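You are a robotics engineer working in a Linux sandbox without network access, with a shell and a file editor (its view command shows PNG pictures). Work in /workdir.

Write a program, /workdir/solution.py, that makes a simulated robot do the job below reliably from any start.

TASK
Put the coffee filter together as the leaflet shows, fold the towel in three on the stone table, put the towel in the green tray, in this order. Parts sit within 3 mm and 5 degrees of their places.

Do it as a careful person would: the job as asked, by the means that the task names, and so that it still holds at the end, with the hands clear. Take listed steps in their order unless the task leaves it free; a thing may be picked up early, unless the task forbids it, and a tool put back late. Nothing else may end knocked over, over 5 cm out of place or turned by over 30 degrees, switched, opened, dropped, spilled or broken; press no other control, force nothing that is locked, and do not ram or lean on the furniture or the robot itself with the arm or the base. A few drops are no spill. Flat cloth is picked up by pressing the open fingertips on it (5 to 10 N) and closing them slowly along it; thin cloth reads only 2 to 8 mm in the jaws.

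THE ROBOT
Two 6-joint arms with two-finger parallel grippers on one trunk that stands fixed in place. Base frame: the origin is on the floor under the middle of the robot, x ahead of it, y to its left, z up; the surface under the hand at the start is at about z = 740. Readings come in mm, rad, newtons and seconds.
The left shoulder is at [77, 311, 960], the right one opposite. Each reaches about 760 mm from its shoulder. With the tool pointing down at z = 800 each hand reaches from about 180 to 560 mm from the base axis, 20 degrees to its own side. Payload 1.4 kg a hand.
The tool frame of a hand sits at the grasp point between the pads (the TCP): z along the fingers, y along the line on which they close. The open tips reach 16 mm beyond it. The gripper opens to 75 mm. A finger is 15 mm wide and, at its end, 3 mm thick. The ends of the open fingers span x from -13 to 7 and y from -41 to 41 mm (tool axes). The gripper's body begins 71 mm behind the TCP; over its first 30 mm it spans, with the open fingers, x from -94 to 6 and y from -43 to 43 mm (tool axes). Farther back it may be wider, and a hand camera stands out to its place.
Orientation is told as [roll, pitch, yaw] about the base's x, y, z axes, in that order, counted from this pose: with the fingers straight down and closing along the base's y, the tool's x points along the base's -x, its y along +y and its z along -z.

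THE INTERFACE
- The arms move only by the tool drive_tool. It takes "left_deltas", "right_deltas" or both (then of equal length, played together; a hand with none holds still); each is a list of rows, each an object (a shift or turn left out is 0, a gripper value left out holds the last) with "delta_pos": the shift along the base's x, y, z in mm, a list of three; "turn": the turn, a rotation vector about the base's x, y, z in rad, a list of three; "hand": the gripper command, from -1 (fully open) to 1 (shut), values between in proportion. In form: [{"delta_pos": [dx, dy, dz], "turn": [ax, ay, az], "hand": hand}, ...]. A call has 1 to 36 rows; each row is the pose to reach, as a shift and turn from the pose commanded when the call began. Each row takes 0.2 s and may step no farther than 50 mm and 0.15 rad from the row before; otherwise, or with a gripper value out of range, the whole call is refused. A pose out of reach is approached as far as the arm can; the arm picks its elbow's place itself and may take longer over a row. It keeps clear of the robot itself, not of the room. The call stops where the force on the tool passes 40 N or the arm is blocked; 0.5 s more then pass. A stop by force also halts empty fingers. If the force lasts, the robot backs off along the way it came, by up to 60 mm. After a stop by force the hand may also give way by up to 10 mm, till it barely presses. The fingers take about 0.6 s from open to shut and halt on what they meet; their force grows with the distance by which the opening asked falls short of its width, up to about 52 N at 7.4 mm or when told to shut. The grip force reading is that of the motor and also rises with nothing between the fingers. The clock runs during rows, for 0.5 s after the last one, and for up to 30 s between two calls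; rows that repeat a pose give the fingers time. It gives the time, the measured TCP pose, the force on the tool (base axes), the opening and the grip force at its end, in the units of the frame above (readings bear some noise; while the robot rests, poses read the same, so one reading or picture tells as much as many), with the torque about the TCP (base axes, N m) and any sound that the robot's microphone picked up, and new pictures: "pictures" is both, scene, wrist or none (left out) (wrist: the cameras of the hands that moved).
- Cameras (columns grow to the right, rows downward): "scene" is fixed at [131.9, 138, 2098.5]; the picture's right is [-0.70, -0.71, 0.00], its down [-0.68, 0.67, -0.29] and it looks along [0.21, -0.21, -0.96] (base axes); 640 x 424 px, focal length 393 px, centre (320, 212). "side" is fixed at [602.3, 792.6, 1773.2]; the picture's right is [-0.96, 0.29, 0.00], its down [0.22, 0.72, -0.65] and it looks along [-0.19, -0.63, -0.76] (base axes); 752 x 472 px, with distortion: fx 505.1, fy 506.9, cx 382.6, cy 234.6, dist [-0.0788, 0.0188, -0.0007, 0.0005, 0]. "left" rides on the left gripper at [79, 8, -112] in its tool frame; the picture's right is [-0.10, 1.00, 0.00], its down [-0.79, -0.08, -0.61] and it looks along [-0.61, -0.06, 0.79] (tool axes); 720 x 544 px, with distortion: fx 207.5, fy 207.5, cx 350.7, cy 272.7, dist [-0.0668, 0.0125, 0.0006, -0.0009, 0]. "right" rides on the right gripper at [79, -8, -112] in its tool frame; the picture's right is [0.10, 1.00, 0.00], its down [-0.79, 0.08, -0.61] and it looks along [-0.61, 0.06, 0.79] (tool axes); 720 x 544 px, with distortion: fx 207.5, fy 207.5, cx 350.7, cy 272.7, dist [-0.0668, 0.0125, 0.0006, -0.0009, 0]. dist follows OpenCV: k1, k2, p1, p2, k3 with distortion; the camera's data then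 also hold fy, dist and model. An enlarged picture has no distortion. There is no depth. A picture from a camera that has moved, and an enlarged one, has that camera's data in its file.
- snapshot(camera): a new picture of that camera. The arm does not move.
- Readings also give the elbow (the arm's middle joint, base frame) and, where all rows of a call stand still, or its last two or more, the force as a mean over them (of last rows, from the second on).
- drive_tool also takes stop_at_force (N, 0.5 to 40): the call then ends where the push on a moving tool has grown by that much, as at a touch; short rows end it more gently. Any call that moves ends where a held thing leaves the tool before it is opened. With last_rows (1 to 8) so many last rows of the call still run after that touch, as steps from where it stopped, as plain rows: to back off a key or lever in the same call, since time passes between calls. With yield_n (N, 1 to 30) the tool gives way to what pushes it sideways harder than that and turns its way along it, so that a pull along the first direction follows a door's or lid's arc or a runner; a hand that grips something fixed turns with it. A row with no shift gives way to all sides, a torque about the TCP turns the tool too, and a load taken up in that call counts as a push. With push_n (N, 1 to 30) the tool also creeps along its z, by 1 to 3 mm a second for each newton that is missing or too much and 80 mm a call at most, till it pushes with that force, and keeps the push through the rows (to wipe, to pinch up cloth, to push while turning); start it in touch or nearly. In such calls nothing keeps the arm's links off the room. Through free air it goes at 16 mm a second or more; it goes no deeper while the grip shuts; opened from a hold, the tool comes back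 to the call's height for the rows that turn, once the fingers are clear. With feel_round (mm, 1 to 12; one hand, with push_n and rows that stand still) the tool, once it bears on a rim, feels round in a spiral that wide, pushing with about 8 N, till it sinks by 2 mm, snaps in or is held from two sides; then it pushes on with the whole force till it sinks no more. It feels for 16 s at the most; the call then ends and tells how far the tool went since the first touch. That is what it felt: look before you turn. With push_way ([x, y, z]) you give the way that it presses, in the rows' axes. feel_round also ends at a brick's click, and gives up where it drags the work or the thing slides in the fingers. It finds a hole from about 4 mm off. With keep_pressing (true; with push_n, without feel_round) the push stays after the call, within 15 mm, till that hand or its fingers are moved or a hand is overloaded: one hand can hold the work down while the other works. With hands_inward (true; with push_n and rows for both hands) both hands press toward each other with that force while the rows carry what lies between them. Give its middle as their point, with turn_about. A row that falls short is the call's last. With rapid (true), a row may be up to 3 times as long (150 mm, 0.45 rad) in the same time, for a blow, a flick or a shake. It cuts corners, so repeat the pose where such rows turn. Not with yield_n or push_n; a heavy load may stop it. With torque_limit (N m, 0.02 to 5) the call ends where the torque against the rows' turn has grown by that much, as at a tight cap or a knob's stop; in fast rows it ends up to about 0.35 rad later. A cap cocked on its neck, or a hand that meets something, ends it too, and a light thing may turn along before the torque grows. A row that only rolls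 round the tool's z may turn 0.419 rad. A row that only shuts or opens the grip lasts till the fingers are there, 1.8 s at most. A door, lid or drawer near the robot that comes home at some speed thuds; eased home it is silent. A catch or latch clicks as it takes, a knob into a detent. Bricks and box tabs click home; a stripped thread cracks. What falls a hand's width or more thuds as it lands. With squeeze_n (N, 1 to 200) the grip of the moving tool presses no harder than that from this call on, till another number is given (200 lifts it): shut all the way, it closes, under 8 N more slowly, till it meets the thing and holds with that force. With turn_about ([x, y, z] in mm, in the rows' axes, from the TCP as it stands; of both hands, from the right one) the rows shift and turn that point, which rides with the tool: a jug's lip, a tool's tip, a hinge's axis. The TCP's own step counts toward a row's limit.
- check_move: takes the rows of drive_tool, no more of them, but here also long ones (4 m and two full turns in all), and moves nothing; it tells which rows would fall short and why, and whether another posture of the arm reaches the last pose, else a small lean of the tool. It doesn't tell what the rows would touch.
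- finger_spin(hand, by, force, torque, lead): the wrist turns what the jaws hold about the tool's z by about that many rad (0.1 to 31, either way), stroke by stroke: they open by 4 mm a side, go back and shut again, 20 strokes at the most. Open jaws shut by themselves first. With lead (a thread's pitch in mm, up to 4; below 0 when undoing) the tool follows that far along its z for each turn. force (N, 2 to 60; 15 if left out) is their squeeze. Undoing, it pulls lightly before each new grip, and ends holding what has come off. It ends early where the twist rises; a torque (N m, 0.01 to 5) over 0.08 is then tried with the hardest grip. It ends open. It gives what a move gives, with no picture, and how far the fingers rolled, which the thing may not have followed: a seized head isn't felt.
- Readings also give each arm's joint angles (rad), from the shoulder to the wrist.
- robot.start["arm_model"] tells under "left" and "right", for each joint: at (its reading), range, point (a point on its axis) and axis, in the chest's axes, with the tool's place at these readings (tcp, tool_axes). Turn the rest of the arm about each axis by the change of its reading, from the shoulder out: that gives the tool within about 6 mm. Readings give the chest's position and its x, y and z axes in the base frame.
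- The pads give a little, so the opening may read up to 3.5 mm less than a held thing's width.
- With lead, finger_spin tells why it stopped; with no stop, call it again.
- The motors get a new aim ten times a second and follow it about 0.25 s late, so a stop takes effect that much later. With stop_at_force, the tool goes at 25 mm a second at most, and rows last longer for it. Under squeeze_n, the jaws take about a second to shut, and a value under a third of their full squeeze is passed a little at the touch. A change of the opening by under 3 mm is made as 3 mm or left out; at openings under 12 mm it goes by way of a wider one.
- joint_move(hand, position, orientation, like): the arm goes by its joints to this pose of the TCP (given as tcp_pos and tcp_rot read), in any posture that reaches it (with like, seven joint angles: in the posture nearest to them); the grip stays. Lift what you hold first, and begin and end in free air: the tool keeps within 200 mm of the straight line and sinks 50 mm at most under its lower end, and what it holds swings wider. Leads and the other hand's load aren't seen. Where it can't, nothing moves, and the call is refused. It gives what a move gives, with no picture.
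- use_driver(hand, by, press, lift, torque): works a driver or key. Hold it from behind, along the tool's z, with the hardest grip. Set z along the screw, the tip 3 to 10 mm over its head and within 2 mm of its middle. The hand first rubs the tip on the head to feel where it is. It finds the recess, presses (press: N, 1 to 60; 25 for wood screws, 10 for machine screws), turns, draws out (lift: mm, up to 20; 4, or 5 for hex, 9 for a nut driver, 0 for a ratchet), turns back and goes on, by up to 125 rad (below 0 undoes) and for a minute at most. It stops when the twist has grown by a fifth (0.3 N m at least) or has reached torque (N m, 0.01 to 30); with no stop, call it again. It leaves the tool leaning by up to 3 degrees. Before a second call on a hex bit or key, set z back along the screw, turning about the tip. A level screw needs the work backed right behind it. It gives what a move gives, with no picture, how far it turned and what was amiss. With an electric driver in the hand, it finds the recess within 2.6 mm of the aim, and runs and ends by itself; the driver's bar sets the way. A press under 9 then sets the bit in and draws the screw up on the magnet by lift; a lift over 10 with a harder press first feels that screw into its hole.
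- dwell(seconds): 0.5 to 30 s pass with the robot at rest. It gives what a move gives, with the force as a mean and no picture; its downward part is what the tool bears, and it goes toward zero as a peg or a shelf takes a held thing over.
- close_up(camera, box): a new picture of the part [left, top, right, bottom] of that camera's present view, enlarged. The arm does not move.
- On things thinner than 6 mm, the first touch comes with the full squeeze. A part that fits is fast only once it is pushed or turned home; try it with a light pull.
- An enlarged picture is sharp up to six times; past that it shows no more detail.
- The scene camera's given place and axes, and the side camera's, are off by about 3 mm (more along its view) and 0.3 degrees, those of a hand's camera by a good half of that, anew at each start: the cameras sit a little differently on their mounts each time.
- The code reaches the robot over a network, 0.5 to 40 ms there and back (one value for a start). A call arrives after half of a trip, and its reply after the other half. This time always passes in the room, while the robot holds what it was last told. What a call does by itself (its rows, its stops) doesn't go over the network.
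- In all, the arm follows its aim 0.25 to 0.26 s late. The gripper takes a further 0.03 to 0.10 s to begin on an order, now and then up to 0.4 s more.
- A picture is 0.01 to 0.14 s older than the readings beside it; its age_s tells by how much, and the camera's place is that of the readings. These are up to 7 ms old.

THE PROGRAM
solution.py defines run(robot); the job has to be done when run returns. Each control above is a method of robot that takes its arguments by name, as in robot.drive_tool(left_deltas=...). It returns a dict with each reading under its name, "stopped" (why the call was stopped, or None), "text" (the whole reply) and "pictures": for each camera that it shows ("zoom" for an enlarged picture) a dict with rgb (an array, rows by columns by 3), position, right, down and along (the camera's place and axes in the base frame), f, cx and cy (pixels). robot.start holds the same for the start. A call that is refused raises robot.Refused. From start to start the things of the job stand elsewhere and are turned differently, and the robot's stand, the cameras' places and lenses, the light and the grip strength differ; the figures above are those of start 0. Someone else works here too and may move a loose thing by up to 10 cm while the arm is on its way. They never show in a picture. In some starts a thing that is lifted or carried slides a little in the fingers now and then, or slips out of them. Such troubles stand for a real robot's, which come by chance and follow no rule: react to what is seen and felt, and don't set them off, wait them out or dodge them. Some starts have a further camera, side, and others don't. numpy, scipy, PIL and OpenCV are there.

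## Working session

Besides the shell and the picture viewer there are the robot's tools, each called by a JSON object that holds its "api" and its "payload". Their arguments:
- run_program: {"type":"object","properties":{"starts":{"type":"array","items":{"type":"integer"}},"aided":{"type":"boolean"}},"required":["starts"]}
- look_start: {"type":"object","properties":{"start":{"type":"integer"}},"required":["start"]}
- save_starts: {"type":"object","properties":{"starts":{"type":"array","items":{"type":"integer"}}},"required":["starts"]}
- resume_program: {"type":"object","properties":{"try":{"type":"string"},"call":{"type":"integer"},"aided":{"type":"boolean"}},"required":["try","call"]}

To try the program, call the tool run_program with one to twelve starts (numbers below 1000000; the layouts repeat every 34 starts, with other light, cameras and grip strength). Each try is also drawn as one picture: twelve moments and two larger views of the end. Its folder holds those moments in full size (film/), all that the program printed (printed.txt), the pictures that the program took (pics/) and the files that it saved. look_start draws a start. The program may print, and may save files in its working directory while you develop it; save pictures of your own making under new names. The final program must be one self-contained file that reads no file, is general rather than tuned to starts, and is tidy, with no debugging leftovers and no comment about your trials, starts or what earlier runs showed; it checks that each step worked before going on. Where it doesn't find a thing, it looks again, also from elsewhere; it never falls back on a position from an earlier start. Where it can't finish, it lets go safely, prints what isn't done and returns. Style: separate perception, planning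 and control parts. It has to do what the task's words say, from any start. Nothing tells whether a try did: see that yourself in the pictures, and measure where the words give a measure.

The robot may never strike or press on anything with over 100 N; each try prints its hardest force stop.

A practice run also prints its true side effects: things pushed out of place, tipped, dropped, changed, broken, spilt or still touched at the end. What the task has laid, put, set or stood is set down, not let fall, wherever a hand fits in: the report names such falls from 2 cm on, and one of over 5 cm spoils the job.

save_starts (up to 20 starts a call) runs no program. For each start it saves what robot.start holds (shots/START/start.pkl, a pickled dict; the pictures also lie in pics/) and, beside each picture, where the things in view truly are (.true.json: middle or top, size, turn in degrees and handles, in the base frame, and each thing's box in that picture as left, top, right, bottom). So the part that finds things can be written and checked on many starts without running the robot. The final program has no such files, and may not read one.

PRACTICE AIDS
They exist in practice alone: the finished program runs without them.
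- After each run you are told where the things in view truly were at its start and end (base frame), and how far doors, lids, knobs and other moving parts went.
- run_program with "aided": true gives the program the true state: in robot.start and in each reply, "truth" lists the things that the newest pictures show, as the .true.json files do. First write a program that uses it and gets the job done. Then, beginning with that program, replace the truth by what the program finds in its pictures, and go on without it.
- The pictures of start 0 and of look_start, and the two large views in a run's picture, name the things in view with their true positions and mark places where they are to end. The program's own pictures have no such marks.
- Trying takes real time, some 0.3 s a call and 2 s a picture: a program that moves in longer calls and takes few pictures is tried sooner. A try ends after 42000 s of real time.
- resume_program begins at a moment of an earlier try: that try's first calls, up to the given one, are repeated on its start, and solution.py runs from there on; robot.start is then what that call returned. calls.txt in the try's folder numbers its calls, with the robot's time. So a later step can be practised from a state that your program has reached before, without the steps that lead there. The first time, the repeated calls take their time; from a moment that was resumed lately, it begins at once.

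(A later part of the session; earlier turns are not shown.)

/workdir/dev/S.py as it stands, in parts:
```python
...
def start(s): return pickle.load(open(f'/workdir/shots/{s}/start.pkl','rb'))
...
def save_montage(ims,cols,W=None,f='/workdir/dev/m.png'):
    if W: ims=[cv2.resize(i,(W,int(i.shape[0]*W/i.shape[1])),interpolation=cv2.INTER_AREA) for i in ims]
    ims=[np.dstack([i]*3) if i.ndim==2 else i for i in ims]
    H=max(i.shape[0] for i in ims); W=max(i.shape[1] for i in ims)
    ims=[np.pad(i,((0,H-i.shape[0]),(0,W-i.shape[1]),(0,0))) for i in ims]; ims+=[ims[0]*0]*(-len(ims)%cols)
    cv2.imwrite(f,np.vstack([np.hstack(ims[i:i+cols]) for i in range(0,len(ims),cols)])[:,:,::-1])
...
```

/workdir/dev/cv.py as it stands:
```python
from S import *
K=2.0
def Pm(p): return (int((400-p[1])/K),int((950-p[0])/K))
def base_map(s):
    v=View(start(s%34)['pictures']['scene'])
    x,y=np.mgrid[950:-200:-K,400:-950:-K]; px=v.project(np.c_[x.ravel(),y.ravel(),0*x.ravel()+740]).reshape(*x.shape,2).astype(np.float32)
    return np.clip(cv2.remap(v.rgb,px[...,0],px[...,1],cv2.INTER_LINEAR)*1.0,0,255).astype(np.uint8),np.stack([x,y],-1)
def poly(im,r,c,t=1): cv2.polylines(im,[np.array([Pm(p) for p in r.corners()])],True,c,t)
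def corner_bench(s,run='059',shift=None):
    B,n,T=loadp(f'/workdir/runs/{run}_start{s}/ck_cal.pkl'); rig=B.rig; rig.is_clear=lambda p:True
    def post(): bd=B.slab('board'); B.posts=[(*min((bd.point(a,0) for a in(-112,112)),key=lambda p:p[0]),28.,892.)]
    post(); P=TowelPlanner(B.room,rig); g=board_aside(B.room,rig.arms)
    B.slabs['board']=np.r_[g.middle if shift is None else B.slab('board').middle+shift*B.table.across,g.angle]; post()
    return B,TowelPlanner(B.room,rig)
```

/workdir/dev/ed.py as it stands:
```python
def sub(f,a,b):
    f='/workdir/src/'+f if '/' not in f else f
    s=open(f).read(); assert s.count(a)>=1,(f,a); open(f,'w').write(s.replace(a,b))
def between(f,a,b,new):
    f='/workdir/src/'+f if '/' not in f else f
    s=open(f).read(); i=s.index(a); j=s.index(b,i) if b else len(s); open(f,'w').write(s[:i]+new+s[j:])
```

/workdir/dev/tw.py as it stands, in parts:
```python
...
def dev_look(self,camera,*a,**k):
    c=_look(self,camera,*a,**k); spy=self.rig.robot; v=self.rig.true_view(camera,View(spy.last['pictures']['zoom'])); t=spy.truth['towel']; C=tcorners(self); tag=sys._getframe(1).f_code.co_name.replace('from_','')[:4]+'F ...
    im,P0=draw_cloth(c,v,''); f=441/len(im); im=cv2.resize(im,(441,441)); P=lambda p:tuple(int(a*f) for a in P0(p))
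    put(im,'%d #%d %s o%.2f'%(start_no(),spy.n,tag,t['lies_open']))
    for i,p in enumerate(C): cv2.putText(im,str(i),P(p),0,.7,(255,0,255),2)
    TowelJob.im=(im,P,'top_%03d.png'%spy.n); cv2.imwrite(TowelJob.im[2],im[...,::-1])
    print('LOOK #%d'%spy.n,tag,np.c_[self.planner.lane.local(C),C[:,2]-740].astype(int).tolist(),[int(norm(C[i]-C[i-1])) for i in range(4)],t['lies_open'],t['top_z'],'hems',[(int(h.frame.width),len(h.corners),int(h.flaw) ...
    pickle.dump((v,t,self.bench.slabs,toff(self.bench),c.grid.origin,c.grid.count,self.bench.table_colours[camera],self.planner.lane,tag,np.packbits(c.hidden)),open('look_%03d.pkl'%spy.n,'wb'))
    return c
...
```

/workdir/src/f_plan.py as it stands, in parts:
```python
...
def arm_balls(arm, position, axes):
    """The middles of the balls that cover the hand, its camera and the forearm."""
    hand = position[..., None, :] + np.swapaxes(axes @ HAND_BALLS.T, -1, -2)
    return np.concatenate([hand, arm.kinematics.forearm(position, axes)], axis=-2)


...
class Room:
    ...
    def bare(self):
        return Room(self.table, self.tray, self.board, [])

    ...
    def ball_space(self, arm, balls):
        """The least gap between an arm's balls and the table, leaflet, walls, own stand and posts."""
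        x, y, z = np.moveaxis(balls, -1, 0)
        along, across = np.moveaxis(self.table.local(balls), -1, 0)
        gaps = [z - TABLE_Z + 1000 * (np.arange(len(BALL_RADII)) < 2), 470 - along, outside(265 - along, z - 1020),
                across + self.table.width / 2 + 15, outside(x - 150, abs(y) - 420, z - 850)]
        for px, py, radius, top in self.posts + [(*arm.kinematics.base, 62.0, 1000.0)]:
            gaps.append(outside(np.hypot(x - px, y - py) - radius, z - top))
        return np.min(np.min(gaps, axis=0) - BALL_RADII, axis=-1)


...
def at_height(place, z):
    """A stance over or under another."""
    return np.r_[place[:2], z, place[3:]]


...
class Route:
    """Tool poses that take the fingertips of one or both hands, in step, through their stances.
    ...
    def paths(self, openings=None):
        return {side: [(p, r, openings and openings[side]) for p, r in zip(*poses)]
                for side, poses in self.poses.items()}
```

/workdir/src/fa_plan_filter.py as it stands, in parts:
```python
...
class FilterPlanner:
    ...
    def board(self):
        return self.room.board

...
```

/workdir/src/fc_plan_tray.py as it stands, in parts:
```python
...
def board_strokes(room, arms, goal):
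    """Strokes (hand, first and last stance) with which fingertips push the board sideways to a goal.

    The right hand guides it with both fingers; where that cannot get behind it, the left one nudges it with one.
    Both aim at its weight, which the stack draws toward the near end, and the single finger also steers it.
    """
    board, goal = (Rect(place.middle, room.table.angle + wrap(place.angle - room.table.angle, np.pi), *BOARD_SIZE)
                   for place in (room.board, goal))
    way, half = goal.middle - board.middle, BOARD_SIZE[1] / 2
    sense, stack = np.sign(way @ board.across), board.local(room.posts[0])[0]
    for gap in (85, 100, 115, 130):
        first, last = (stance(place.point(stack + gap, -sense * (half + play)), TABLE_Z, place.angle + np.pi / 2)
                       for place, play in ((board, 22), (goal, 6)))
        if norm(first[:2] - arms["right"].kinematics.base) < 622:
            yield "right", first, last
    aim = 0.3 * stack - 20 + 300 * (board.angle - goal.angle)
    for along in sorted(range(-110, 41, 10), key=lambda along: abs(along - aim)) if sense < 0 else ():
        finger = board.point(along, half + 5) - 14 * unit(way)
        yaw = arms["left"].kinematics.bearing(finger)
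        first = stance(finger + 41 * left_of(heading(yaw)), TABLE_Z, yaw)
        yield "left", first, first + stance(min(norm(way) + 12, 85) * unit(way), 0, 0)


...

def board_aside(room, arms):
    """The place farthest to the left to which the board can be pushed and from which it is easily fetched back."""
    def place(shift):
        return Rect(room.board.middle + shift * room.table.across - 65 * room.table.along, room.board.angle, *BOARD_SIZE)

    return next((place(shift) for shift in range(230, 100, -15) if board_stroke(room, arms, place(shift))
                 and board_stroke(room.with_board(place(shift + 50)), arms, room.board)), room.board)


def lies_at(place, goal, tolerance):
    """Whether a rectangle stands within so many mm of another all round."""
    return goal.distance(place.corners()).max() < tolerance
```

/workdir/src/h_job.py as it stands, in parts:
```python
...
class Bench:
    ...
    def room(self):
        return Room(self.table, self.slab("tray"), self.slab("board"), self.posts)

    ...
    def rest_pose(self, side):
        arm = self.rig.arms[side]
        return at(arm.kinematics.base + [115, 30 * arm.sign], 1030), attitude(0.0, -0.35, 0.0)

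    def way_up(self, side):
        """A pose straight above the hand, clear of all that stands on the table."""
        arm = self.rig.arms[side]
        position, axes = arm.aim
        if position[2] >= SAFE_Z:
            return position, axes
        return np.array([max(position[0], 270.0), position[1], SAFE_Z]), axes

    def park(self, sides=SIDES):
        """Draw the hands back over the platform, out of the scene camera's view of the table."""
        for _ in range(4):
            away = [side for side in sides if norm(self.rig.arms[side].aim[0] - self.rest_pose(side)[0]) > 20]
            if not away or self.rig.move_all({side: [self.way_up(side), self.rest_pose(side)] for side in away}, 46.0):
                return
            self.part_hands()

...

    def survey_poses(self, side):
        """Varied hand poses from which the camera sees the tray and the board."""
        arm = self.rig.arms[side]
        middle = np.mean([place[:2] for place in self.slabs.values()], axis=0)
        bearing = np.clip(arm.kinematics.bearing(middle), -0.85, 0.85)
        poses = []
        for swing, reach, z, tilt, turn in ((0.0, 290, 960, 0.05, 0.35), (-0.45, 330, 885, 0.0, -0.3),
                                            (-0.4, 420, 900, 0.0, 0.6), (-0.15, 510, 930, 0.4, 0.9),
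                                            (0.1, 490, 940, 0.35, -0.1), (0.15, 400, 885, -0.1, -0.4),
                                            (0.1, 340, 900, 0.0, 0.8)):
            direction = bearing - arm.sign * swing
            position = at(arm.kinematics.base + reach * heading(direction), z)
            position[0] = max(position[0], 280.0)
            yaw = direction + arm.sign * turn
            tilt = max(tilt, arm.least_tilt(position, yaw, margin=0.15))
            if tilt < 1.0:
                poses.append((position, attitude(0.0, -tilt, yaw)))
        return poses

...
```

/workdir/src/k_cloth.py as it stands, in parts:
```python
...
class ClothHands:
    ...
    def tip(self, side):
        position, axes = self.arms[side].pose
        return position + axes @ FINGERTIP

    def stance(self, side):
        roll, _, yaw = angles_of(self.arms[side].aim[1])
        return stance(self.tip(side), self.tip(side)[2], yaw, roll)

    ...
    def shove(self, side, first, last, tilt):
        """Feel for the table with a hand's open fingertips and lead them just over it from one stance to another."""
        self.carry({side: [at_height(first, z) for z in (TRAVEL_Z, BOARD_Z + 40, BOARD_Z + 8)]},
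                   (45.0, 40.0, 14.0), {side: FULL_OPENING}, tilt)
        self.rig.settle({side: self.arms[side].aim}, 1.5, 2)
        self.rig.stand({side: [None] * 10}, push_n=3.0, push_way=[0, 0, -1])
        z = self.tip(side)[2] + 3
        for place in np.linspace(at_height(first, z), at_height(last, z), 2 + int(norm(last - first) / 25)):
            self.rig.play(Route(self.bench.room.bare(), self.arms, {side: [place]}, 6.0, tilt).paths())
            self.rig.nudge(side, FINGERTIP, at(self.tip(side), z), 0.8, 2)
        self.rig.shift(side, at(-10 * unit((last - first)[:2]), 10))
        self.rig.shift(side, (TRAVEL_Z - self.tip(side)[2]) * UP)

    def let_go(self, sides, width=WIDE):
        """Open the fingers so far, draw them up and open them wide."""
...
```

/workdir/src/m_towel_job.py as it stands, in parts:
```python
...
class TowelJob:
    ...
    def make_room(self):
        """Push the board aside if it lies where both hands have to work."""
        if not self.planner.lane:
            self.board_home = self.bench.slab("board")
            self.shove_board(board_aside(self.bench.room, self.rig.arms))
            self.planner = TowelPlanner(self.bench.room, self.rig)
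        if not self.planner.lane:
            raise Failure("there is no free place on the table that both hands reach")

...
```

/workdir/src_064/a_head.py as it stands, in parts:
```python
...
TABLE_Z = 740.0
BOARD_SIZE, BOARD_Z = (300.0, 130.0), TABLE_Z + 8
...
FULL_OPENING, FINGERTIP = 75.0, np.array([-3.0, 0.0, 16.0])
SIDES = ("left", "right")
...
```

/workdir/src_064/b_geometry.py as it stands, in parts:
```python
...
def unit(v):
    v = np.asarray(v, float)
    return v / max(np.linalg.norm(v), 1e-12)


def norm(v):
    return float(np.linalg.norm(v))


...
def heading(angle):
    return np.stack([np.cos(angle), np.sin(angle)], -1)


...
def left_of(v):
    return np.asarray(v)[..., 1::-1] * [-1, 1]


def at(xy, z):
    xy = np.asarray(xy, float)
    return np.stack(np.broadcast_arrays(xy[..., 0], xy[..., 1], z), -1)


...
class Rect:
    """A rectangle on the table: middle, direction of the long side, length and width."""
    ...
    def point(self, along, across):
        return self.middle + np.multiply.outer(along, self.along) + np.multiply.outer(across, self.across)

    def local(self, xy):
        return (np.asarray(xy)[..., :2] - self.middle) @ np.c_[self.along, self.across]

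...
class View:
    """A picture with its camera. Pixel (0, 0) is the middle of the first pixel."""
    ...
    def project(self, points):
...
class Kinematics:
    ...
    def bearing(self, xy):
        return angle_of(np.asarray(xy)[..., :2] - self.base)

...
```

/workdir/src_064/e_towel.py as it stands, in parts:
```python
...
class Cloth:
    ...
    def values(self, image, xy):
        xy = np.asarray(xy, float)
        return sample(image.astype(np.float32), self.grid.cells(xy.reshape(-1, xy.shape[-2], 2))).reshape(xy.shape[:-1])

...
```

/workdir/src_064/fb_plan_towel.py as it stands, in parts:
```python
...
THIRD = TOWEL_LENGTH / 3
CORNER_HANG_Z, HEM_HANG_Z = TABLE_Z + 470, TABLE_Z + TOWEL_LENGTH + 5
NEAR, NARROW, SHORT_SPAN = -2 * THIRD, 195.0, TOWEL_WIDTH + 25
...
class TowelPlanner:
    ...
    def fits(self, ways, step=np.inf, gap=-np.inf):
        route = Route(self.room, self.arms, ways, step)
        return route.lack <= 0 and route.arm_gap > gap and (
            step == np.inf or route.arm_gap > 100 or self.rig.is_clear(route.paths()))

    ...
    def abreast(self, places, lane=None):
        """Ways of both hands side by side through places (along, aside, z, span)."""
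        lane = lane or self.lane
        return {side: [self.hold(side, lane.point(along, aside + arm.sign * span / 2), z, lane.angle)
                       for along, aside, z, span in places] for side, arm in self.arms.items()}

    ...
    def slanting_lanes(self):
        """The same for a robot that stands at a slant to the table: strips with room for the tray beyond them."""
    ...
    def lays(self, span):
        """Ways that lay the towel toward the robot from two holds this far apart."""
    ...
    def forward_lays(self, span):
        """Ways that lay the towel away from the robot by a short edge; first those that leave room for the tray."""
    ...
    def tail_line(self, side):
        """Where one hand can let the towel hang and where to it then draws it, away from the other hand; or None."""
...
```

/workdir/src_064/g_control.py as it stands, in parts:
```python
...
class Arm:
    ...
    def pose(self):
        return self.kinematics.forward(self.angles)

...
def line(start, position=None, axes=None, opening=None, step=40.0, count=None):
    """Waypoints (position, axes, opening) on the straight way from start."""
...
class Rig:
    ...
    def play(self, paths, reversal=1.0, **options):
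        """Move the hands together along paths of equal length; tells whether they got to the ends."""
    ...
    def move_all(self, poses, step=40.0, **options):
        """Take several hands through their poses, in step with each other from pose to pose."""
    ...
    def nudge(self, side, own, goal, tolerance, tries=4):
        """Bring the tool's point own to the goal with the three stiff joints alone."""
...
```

View /workdir/dev/m.png

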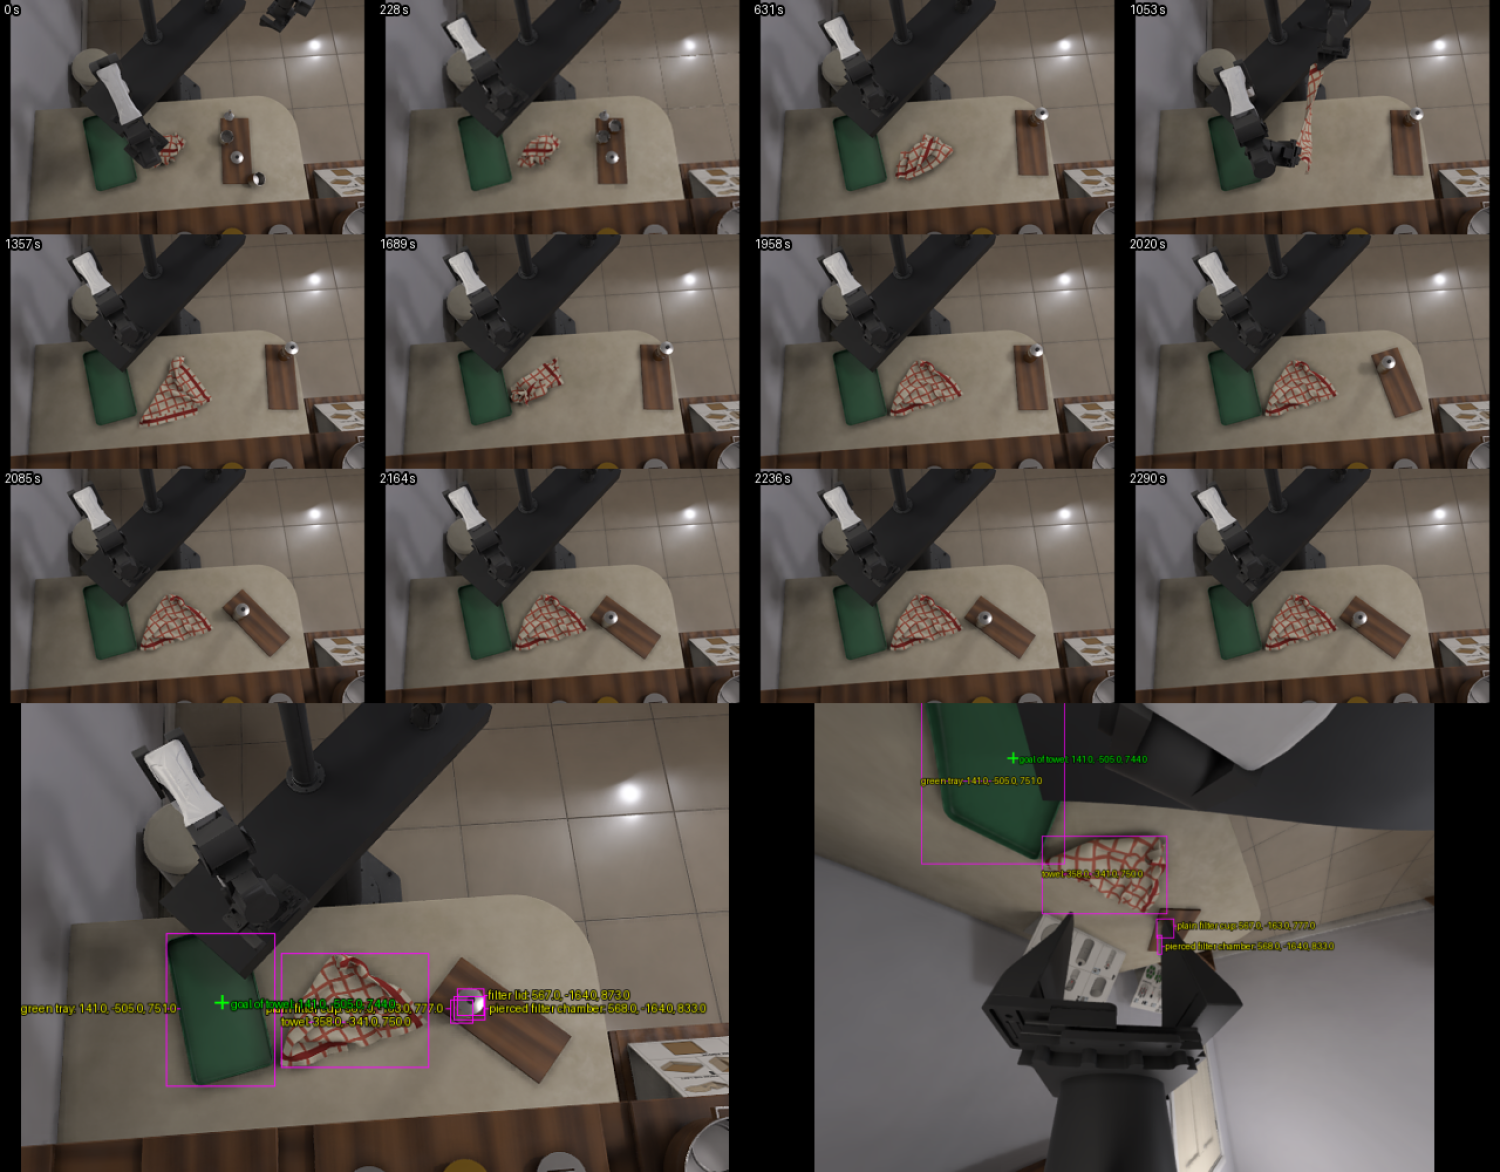

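```bash
cd /workdir/dev; L=../runs/067_start202/log.txt; awk '/^#1645 /{f=1} f' $L | head -44 | cut -c1-170; cat > t85.py <<'E'
from S import *
ims=[]
for s in (32,0,5):
  for cam in ('scene','side'):
    P=start(s)['pictures']
    if cam not in P: continue
    v=View(P[cam]); x,y=np.mgrid[250:-100:-1.,175:-175:-1.]; px=v.project(np.c_[x.ravel(),y.ravel(),0*x.ravel()+850]).reshape(*x.shape,2).astype(np.float32)
    im=np.clip(cv2.remap(v.rgb,px[...,0],px[...,1],cv2.INTER_CUBIC)*3.0,0,255).astype(np.uint8)
    for X in range(0,201,50): cv2.line(im,(170,250-X),(180,250-X),(255,255,0)); cv2.putText(im,str(X),(5,254-X),0,.4,(255,255,0))
    ims.append(im)
save_montage(ims,3)
E
python3 t85.py
```

```text
#1645 t=1917/3999 l[23] [691.0, 207.3, 775.7] F[-0.6, -0.7, 1.4] op 74.9  stops so far: 2
#1646 t=1918/3999 l[1] [695.4, 204.0, 780.4] F[-7.4, 1.8, 0.9] op 74.9  stops so far: 2
#1647 t=1918/4000 l[1] [688.7, 205.3, 773.8] F[7.1, -2.2, -2.4] op 74.9  stops so far: 2
#1648 t=1921/4001 l[10] [690.4, 204.6, 752.6] F[-1.4, -0.4, 1.8] op 74.9 {'push_n': 3.0, 'push_way': [0, 0, -1]} stops so far: 2
#1649 t=1922/4002 l[1] [695.7, 204.0, 750.6] F[-8.4, 1.4, 0.9] op 74.9  stops so far: 2
#1651 t=1924/4004 l[1] [692.4, 204.8, 750.9] F[8.6, -0.8, -1.9] op 74.9  stops so far: 2
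#1653 t=1925/4005 l[1] [696.5, 203.8, 758.0] F[-2.1, 1.1, -2.2] op 74.9  stops so far: 2
#1654 t=1926/4007 l[4] [688.2, 194.5, 757.2] F[10.6, 2.0, -2.6] op 74.5  stops so far: 2
#1656 t=1928/4009 l[1] [687.7, 194.2, 755.8] F[2.8, 3.9, 3.3] op 74.5  stops so far: 2
#1658 t=1930/4012 l[1] [687.6, 194.3, 755.4] F[1.9, 3.1, 2.6] op 74.5  stops so far: 2
#1659 t=1932/4014 l[6] [684.1, 187.6, 761.8] F[14.0, 7.6, -4.0] op 74.2  stops so far: 2
#1661 t=1934/4019 l[1] [683.5, 187.6, 759.2] F[0.7, 10.8, 3.0] op 74.2  stops so far: 2
#1663 t=1935/4022 l[1] [683.2, 187.6, 757.8] F[-5.3, 13.2, 9.6] op 73.8  stops so far: 2
#1664 t=1937/4028 l[8] [678.8, 179.9, 761.6] F[16.9, 16.9, -0.7] op 73.1  stops so far: 2
#1666 t=1939/4032 l[1] [678.3, 179.7, 759.2] F[3.2, 20.8, 7.4] op 73.1  stops so far: 2
#1668 t=1941/4037 l[1] [678.2, 179.3, 758.1] F[3.9, 20.7, 13.2] op 73.1  stops so far: 2
#1669 t=1944/4047 l[11] [678.6, 184.6, 765.8] F[-2.2, 7.5, 0.6] op 74.5  stops so far: 3 stopped in row 11 (left hand): the arm was blocked (hand on something outside); t
#1671 t=1946/4053 l[1] [683.0, 184.9, 763.5] F[-9.9, 9.4, 15.2] op 74.2  stops so far: 3
#1673 t=1948/4057 l[1] [683.1, 183.8, 761.6] F[-15.6, 8.1, 26.6] op 73.8  stops so far: 3
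#1674 t=1948/4059 l[2] [686.7, 186.8, 764.6] F[-6.1, 4.5, 6.2] op 74.5  stops so far: 3
#1675 t=1953/4064 l[20] [671.9, 180.2, 941.5] F[-7.5, 2.2, -1.6] op 74.9  stops so far: 3
#1676 t=1957/4066 l[16] [186.8, 329.6, 1034.3] F[-0.3, -0.9, 1.6] op 74.9 r[16] [176.2, -332.8, 1035.7] F[0.5, 1.2, 0.9] op 44.8  stops so far: 3
SHOVE #1644-1678 left [[695, 212], [642, 146]] tilt 0.65 ([704.0, 29.0], -140.0, [-96, 17], 873.0) -> ([702.0, 25.0], -138.0, [-87, 1], 873.0)
#1681 t=1964/4074 l[20] [673.3, 197.0, 776.5] F[0.6, -0.5, 1.5] op 74.9  stops so far: 3
#1682 t=1965/4075 l[1] [676.3, 193.7, 777.9] F[-0.6, 1.2, -0.7] op 74.9  stops so far: 3
#1683 t=1966/4075 l[1] [675.3, 193.1, 778.2] F[0.5, -0.4, -1.4] op 74.9  stops so far: 3
#1684 t=1968/4078 l[10] [677.5, 192.2, 768.0] F[1.2, 1.0, 6.8] op 74.9 {'push_n': 3.0, 'push_way': [0, 0, -1]} stops so far: 3
#1685 t=1969/4079 l[1] [677.4, 194.3, 769.7] F[-8.7, 1.2, 1.0] op 74.9  stops so far: 3
#1687 t=1971/4080 l[1] [676.9, 192.9, 771.5] F[-8.0, 1.9, 1.3] op 74.9  stops so far: 3
#1689 t=1973/4082 l[4] [670.7, 179.6, 770.7] F[6.1, 0.9, 3.1] op 74.9  stops so far: 3
#1691 t=1975/4087 l[4] [650.1, 158.5, 769.8] F[6.6, 0.7, 2.5] op 74.9  stops so far: 3
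#1693 t=1978/4093 l[4] [636.6, 140.2, 770.2] F[6.4, 0.8, 0.5] op 74.9  stops so far: 3
#1695 t=1980/4100 l[4] [625.3, 124.4, 770.5] F[6.0, 1.0, 0.9] op 74.9  stops so far: 3
#1697 t=1982/4106 l[2] [622.5, 132.0, 774.9] F[-0.3, 0.5, -1.6] op 74.9  stops so far: 3
#1698 t=1986/4110 l[19] [620.7, 131.8, 957.9] F[-6.3, 1.9, -1.9] op 74.9  stops so far: 3
#1699 t=1990/4112 l[13] [181.0, 330.9, 1032.9] F[1.2, -1.6, 1.8] op 74.9  stops so far: 3
SHOVE #1680-1701 left [[677, 201], [626, 133]] tilt 0.60 ([702.0, 25.0], -138.0, [-87, 1], 873.0) -> ([699.0, 18.0], -136.0, [-74, -40], 873.0)
#1703 t=1996/4117 l[20] [678.8, 200.7, 776.3] F[0.5, 0.6, 0.9] op 74.9  stops so far: 3
#1704 t=1997/4118 l[1] [682.6, 197.7, 779.4] F[-7.3, 2.2, 0.6] op 74.9  stops so far: 3
#1705 t=2000/4119 l[10] [679.5, 196.8, 759.5] F[-0.7, 1.7, 8.5] op 74.9 {'push_n': 3.0, 'push_way': [0, 0, -1]} stops so far: 3
#1706 t=2000/4120 l[1] [682.8, 198.6, 763.5] F[-7.4, 1.6, 1.0] op 74.9  stops so far: 3
#1708 t=2002/4121 l[4] [674.1, 186.1, 763.4] F[7.9, -0.5, 0.1] op 74.9  stops so far: 3
#1710 t=2005/4124 l[4] [655.1, 165.4, 763.7] F[6.4, -0.1, 1.0] op 74.9  stops so far: 3
#1712 t=2007/4127 l[4] [639.8, 146.1, 763.8] F[6.7, 1.1, -1.2] op 74.9  stops so far: 3
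```

View /workdir/dev/m.png

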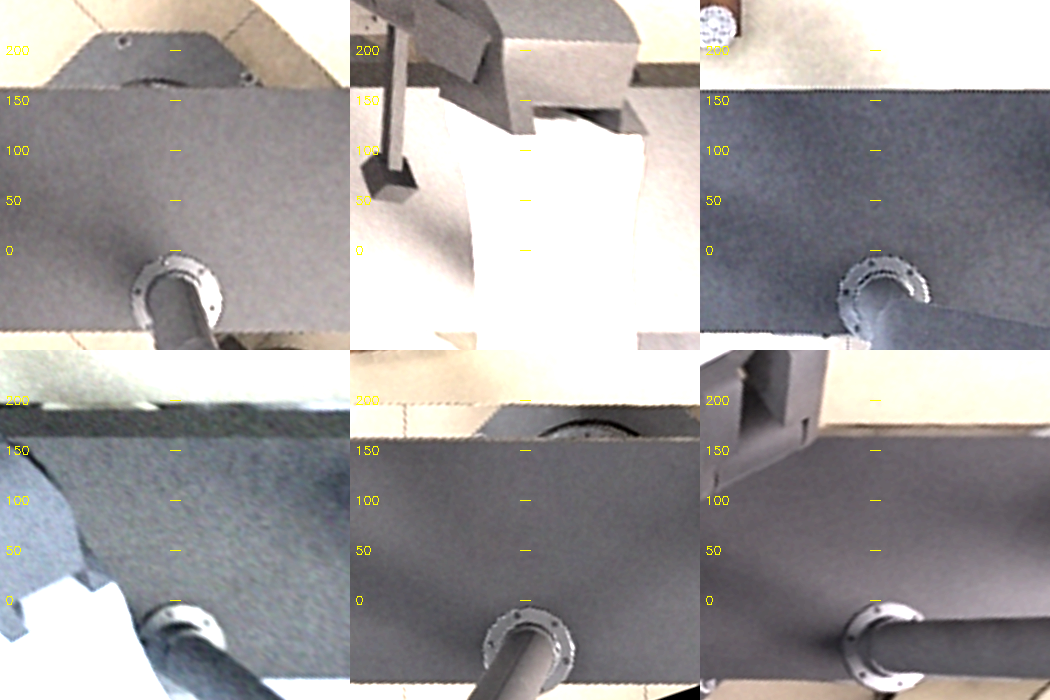

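```bash
cd /workdir/dev; cat > /tmp/p.py <<'E'
from ed import *
sub('f_plan.py','''self.posts + [(*arm.kinematics.base, 62.0, 1000.0)]:''','''self.posts + stands:''')
sub('f_plan.py','''        for px, py, radius, top in self.posts + stands:''','''        stands = [(*arm.kinematics.base, 62.0, 1000.0), (*arm.kinematics.base * [1, -1], 112.0, 1000.0)]
        for px, py, radius, top in self.posts + stands:''')
sub('f_plan.py','walls, own stand and posts','walls, the arms\' stands and the posts')
E
PYTHONPATH=.:$PYTHONPATH python3 /tmp/p.py; cat > t86.py <<'E'
from cv import *
def report(P):
    L=P.lane; out=[]
    for span in (250,330,412):
        w=next((w for w in P.lays(span) if P.fits(w)),None)
        out.append(w and (int(L.local(w['left'][0])[0]),*((L.local(w['left'][1])+L.local(w['right'][1]))/2).round().astype(int).tolist(),int(w['left'][1][2]-740)))
    w=next((w for w in P.forward_lays(245) if P.fits(w)),None)
    return out,w and [int(L.local(p)[0]) for p in w['left']],{k:v is not None for k,v in P.tail_lines.items()}
for s in (48,66):
  for shift in ((170,185,200,230) if s==48 else (140,155,170)):
    B,P=corner_bench(s,shift=shift); print(s,shift,P.lane and (P.lane.middle,round(P.lane.angle,2),report(P)))
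B,P=corner_bench(66,shift=160)
for w,L in sorted(P.slanting_lanes(),key=by_worth,reverse=True)[:24]:
    P.lane=L; P.tail_lines={s:P.tail_line(s) for s in SIDES}
    print(int(w),L.middle,round(L.angle,1),P.fits(P.abreast(((45, 0, HEM_HANG_Z, NARROW), (10, 0, TABLE_Z, NARROW + 40), (-2 * THIRD, 0, TABLE_Z + 1, NARROW)))),report(P))
E
python3 t86.py
```

```text
48 170 None
48 185 None
48 200 (array([ 500., -220.]), 0.3, ([(130, -278, 0, 110), (0, -253, 0, 40), None], [-259, 40], {'left': False, 'right': True}))
48 230 (array([ 460., -180.]), 0.0, ([(130, -250, 0, 110), (130, -253, 0, 40), (0, -253, -60, 40)], [-260, 70], {'left': True, 'right': True}))
66 140 (array([ 520., -180.]), 0.5, ([(130, -278, 0, 110), (130, -253, -30, 40), (90, -253, -60, 40)], [-280, 79], {'left': False, 'right': True}))
66 155 (array([ 520., -180.]), 0.5, ([(130, -278, 0, 110), (130, -253, -30, 40), (90, -253, -60, 40)], [-280, 79], {'left': False, 'right': True}))
66 170 (array([ 520., -180.]), 0.5, ([(130, -278, 0, 110), (130, -253, -30, 40), (90, -253, -60, 40)], [-280, 79], {'left': False, 'right': True}))
-367 [ 520. -200.] 0.5 False ([(130, -278, 0, 110), (130, -253, 0, 40), (130, -253, -30, 40)], [-260, 100], {'left': False, 'right': True})
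-372 [ 540. -180.] 0.5 False ([(90, -278, 0, 110), (130, -253, 0, 40), (130, -253, -30, 40)], [-300, 60], {'left': False, 'right': True})
-375 [ 540. -200.] 0.5 False ([(90, -278, 0, 110), (130, -253, 0, 40), (90, -253, -30, 40)], [-280, 79], {'left': False, 'right': True})
-376 [ 520. -180.] 0.5 True ([(130, -278, 0, 110), (130, -253, -30, 40), (90, -253, -60, 40)], [-280, 79], {'left': False, 'right': True})
-376 [ 520. -220.] 0.4 False ([(129, -278, 0, 110), (129, -253, 0, 40), (0, -253, -60, 40)], [-260, 99], {'left': False, 'right': True})
-376 [ 520. -220.] 0.5 False ([(130, -278, 30, 110), (130, -253, 0, 40), (90, -253, -30, 40)], [-260, 100], {'left': False, 'right': True})
-379 [ 540. -160.] 0.5 True ([(90, -278, 0, 110), (130, -253, -30, 40), (90, -253, -60, 40)], [-300, 60], {'left': False, 'right': True})
-381 [ 540. -200.] 0.4 False ([(129, -278, 0, 110), (129, -253, 0, 40), (0, -253, -60, 40)], [-300, 59], {'left': False, 'right': True})
-384 [ 540. -220.] 0.4 False ([(129, -278, 0, 110), (129, -253, 0, 40), (44, -253, -30, 40)], [-280, 79], {'left': False, 'right': True})
-384 [ 540. -220.] 0.5 False ([(90, -278, 0, 110), (130, -253, 0, 40), (130, -253, 0, 40)], [-260, 100], {'left': False, 'right': True})
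-385 [ 520. -240.] 0.4 False ([(129, -278, 0, 110), (129, -253, 0, 40), (44, -253, -30, 40)], [-260, 99], {'left': False, 'right': True})
-390 [ 560. -200.] 0.5 False ([(90, -278, 0, 110), (130, -253, 0, 40), (130, -253, 0, 40)], [-300, 60], {'left': False, 'right': True})
-391 [ 520. -240.] 0.3 False ([(130, -278, 0, 110), (130, -253, 0, 40), (44, -225, -30, 40)], [-259, 100], {'left': False, 'right': True})
-392 [ 560. -220.] 0.5 False ([(90, -278, 0, 110), (130, -253, 0, 40), (90, -253, 0, 40)], [-280, 79], {'left': False, 'right': True})
-393 [ 540. -240.] 0.3 False ([(130, -278, 0, 110), (130, -253, 0, 40), (0, -253, -30, 40)], [-279, 79], {'left': False, 'right': True})
-393 [ 540. -240.] 0.4 False ([(129, -278, 0, 110), (129, -253, 0, 40), (0, -253, -30, 40)], [-280, 79], {'left': False, 'right': True})
-393 [ 540. -240.] 0.5 False ([(130, -278, 30, 110), (130, -253, 0, 40), (90, -253, 0, 40)], [-260, 100], {'left': False, 'right': True})
-393 [ 540. -220.] 0.3 False ([(130, -278, 0, 110), (130, -253, 0, 40), (44, -225, -30, 40)], [-300, 60], {'left': False, 'right': True})
-394 [ 520. -260.] 0.3 False ([(130, -278, 0, 110), (130, -253, 0, 40), (0, -253, -30, 40)], [-259, 100], {'left': False, 'right': True})
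-395 [ 560. -180.] 0.5 False ([(90, -278, 0, 110), (130, -253, 0, 40), (90, -253, -30, 40)], [-300, 60], {'left': False, 'right': True})
-396 [ 520. -200.] 0.4 False ([(129, -278, 0, 110), (129, -253, -30, 40), (44, -253, -60, 40)], [-280, 79], {'left': False, 'right': True})
-399 [ 540. -180.] 0.4 True ([(129, -278, 0, 110), (129, -253, -30, 40), (45, -253, -60, 40)], [-300, 59], {'left': False, 'right': True})
-399 [ 560. -220.] 0.4 False ([(90, -278, 0, 110), (129, -253, 0, 40), (0, -253, -30, 40)], [-300, 59], {'left': False, 'right': True})
-400 [ 560. -160.] 0.5 False ([(90, -278, 0, 110), (130, -253, 0, 40), (90, -253, -30, 40)], [-300, 60], {'left': False, 'right': True})
```

```bash
cd /workdir/dev; cat > /tmp/p.py <<'E'
from ed import *
f='fc_plan_tray.py'
between(f,'def board_aside(','def lies_at','''def board_aside(room):
    """Where the board leaves room for the work of both hands, and the left one can still fetch it back."""
    axes = np.array([room.table.along, room.table.across])
    shift = np.clip([400, 495] - axes @ room.board.middle, [-75, 0], [0, 230])
    return Rect(room.board.middle + shift @ axes, room.board.angle, *BOARD_SIZE)


''')
sub(f,"finger = board.point(along, half + 5) - 14 * unit(way)","finger = board.point(along, half + 10) - 16 * unit(way)")
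sub(f,"min(norm(way) + 12, 85)","min(norm(way) + 18, 90)")
sub(f,"aim = 0.3 * stack - 20 + 300 * (board.angle - goal.angle)","aim = 0.3 * stack - half * unit(way) @ board.along + 300 * (board.angle - goal.angle)")
sub(f,'''key=lambda along: abs(along - aim)) if sense < 0 else ():''','''key=lambda along: abs(along - aim)):''')
sub(f,'''        yield "left", first, first + stance(''','''        if sense < 0 and along > aim - 170:
            yield "left", first, first + stance(''')
sub('m_towel_job.py','board_aside(self.bench.room, self.rig.arms)','board_aside(self.bench.room)')
between('k_cloth.py','        z = self.tip(side)[2] + 3','        self.rig.shift(side, at(-10','''        z = self.tip(side)[2] + 3
        places = np.linspace(at_height(first, z), at_height(last, z), 2 + int(norm(last - first) / 25))
        on_table = abs(z - TABLE_Z - 3 - 8 * np.sin(tilt)) < (5 if side == "left" else 12)
        for place in places if on_table else ():
            if not self.rig.play(Route(self.bench.room.bare(), self.arms, {side: [place]}, 6.0, tilt).paths()):
                break
            self.rig.nudge(side, FINGERTIP, at(self.tip(side), z), 0.8, 2)
''')
between('h_job.py','        for _ in range(4):\n            away','    def survey_poses','''        for attempt in range(6):
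            away = [side for side in sides if norm(self.rig.arms[side].aim[0] - self.rest_pose(side)[0]) > 20]
            if not away or self.rig.move_all({side: [self.way_up(side), self.rest_pose(side)] for side in away}, 46.0):
                return
            self.part_hands(sideways=attempt % 3 < 2)

    def part_hands(self, sideways):
        """Move each hand away from the other arm, or from the other hand, as far as it has room."""
        for arm, other in itertools.permutations(self.rig.arms.values()):
            position, axes = arm.pose
            across = arm.sign * left_of(heading(other.kinematics.bearing(other.pose[0])))
            way = at(35 * (across if sideways else unit((position - other.pose[0])[:2])), 0 if sideways else 8)
            if self.table is None or self.room.ball_space(arm, arm_balls(arm, position + way, axes)) > 5:
                self.rig.shift(arm.side, way)

''')
sub('h_job.py','for attempt in range(6):','for turn in range(6):'); sub('h_job.py','sideways=attempt % 3','sideways=turn % 3')
E
PYTHONPATH=.:$PYTHONPATH python3 /tmp/p.py; sed -i 's/board_aside(B.room,rig.arms)/board_aside(B.room)/' cv.py; python3 t82.py; grep -n "attempt" ../src/*.py | grep -v n_run; python3 pick.py 067 4 380 202:826,202:842,202:907,202:912,202:1034,202:1039,202:1081,202:1087
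```

```text
48 [589.85  49.02] (array([ 460., -180.]), 0.0) {'left': (array([ 340., -240.]), array([388.44,  40.85])), 'right': (array([380., -30.]), array([ 224.  , -268.52]))}
66 [635.79  28.12] (array([ 520., -180.]), 0.5) {'left': None, 'right': (array([ 406.65, -139.37]), array([ 384.1 , -423.48]))}
../src/g_control.py:217:        for attempt in range(tries):
../src/g_control.py:225:                      reversal=0.7 if attempt == 0 else 0.35)
../src/l_filter_job.py:408:        for attempt in range(5):
../src/l_filter_job.py:413:            if self.built == 1 and attempt and not self.planner.stands_firm(self.cup):
../src/l_filter_job.py:422:            if error[2] < 8 if kind is PLUNGER else error[2] < 4.5 + attempt / 2 and ahead > -1:Traceback (most recent call last):
  File "/workdir/dev/pick.py", line 4, in <module>
    s,ns=a.split(':')
    ^^^^
ValueError: too many values to unpack (expected 2)
```

View /workdir/dev/m.png

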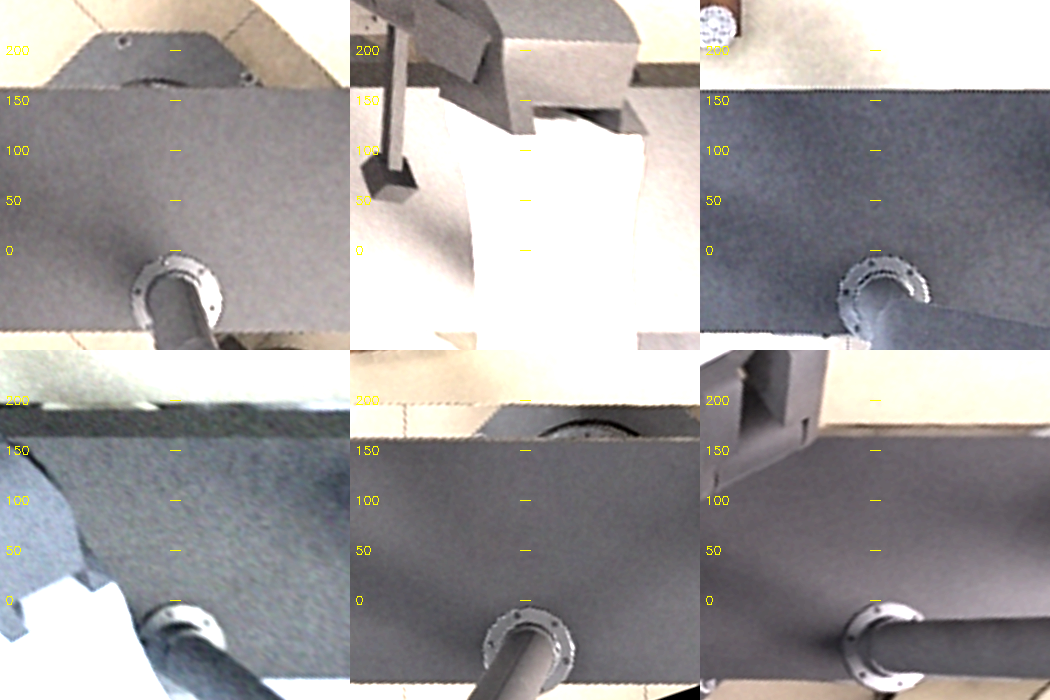

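```bash
cd /workdir; ls; ls src dev; wc -l src/*.py; ls runs | tail -5; df -h . | tail -1
```

```text
__pycache__
dev
notes
pics
runs
shots
solution.py
src
src_032
src_039
src_044
src_045
src_046
src_049
src_052
src_057
src_058
src_064
start0
dev:
S.py
cal0.py
cal1.py
cal2.py
cal3.py
calv.py
calw.py
calx.py
cl0.py
cl1.py
common.py
cv.py
e1.py
e10.py
e11.py
e12.py
e13.py
e14.py
e15.py
e16.py
e17.py
e18.py
e19.py
e2.py
e20.py
e21.py
e22.py
e23.py
e3.py
e30.py
e31.py
e32.py
e33.py
e34.py
e35.py
e4.py
e40.py
e41.py
e42.py
e43.py
e44.py
e5.py
e6.py
e7.py
e8.py
e9.py
ed.py
ends.py
fl.py
harness.py
lg.sh
lib0.py
lib1.py
lib1b.py
m.png
m2.png
mk.sh
mont.py
off.py
pick.py
res.sh
t1.py
t10.py
t11.py
t12.py
t13.py
t14.py
t15.py
t16.py
t17.py
t18.py
t19.py
t2.py
t20.py
t21.py
t22.py
t23.py
t24.py
t25.py
t26.py
t27.py
t28.py
t29.py
t3.py
t30.py
t31.py
t32.py
t33.py
t34.py
t35.py
t36.py
t37.py
t38.py
t39.py
t4.py
t40.py
t41.py
t42.py
t43.py
t44.py
t45.py
t46.py
t47.py
t48.py
t49.py
t5.py
t50.py
t51.py
t52.py
t53.py
t54.py
t55.py
t56.py
t57.py
t58.py
t59.py
t6.py
t60.py
t61.py
t62.py
t63.py
t64.py
t65.py
t66.py
t67.py
t68.py
t69.py
t7.py
t70.py
t71.py
t72.py
t73.py
t74.py
t75.py
t76.py
t77.py
t78.py
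t79.py
t8.py
t80.py
t81.py
t82.py
t83.py
t84.py
t85.py
t86.py
t9.py
topple.py
tops.sh
tw.py
undefined.py
v1.py
v2.py
var.txt
var_28.txt
var_29.txt
var_33.txt
var_34.txt
var_41.txt
vis.py
z_wrap.py

src:
a_head.py
b_geometry.py
d_room.py
dd_parts.py
e_towel.py
f_plan.py
fa_plan_filter.py
fb_plan_towel.py
fc_plan_tray.py
g_control.py
h_job.py
k_cloth.py
l_filter_job.py
m_towel_job.py
n_run.py
    23 src/a_head.py
   282 src/b_geometry.py
   172 src/d_room.py
   170 src/dd_parts.py
   264 src/e_towel.py
   167 src/f_plan.py
   189 src/fa_plan_filter.py
   323 src/fb_plan_towel.py
   121 src/fc_plan_tray.py
   286 src/g_control.py
   122 src/h_job.py
   140 src/k_cloth.py
   440 src/l_filter_job.py
   357 src/m_towel_job.py
    26 src/n_run.py
  3082 total
064_start82
065_start100
066_start100
067_start202
067_start236
/dev/vda        252G   21G   61G  26% /
```

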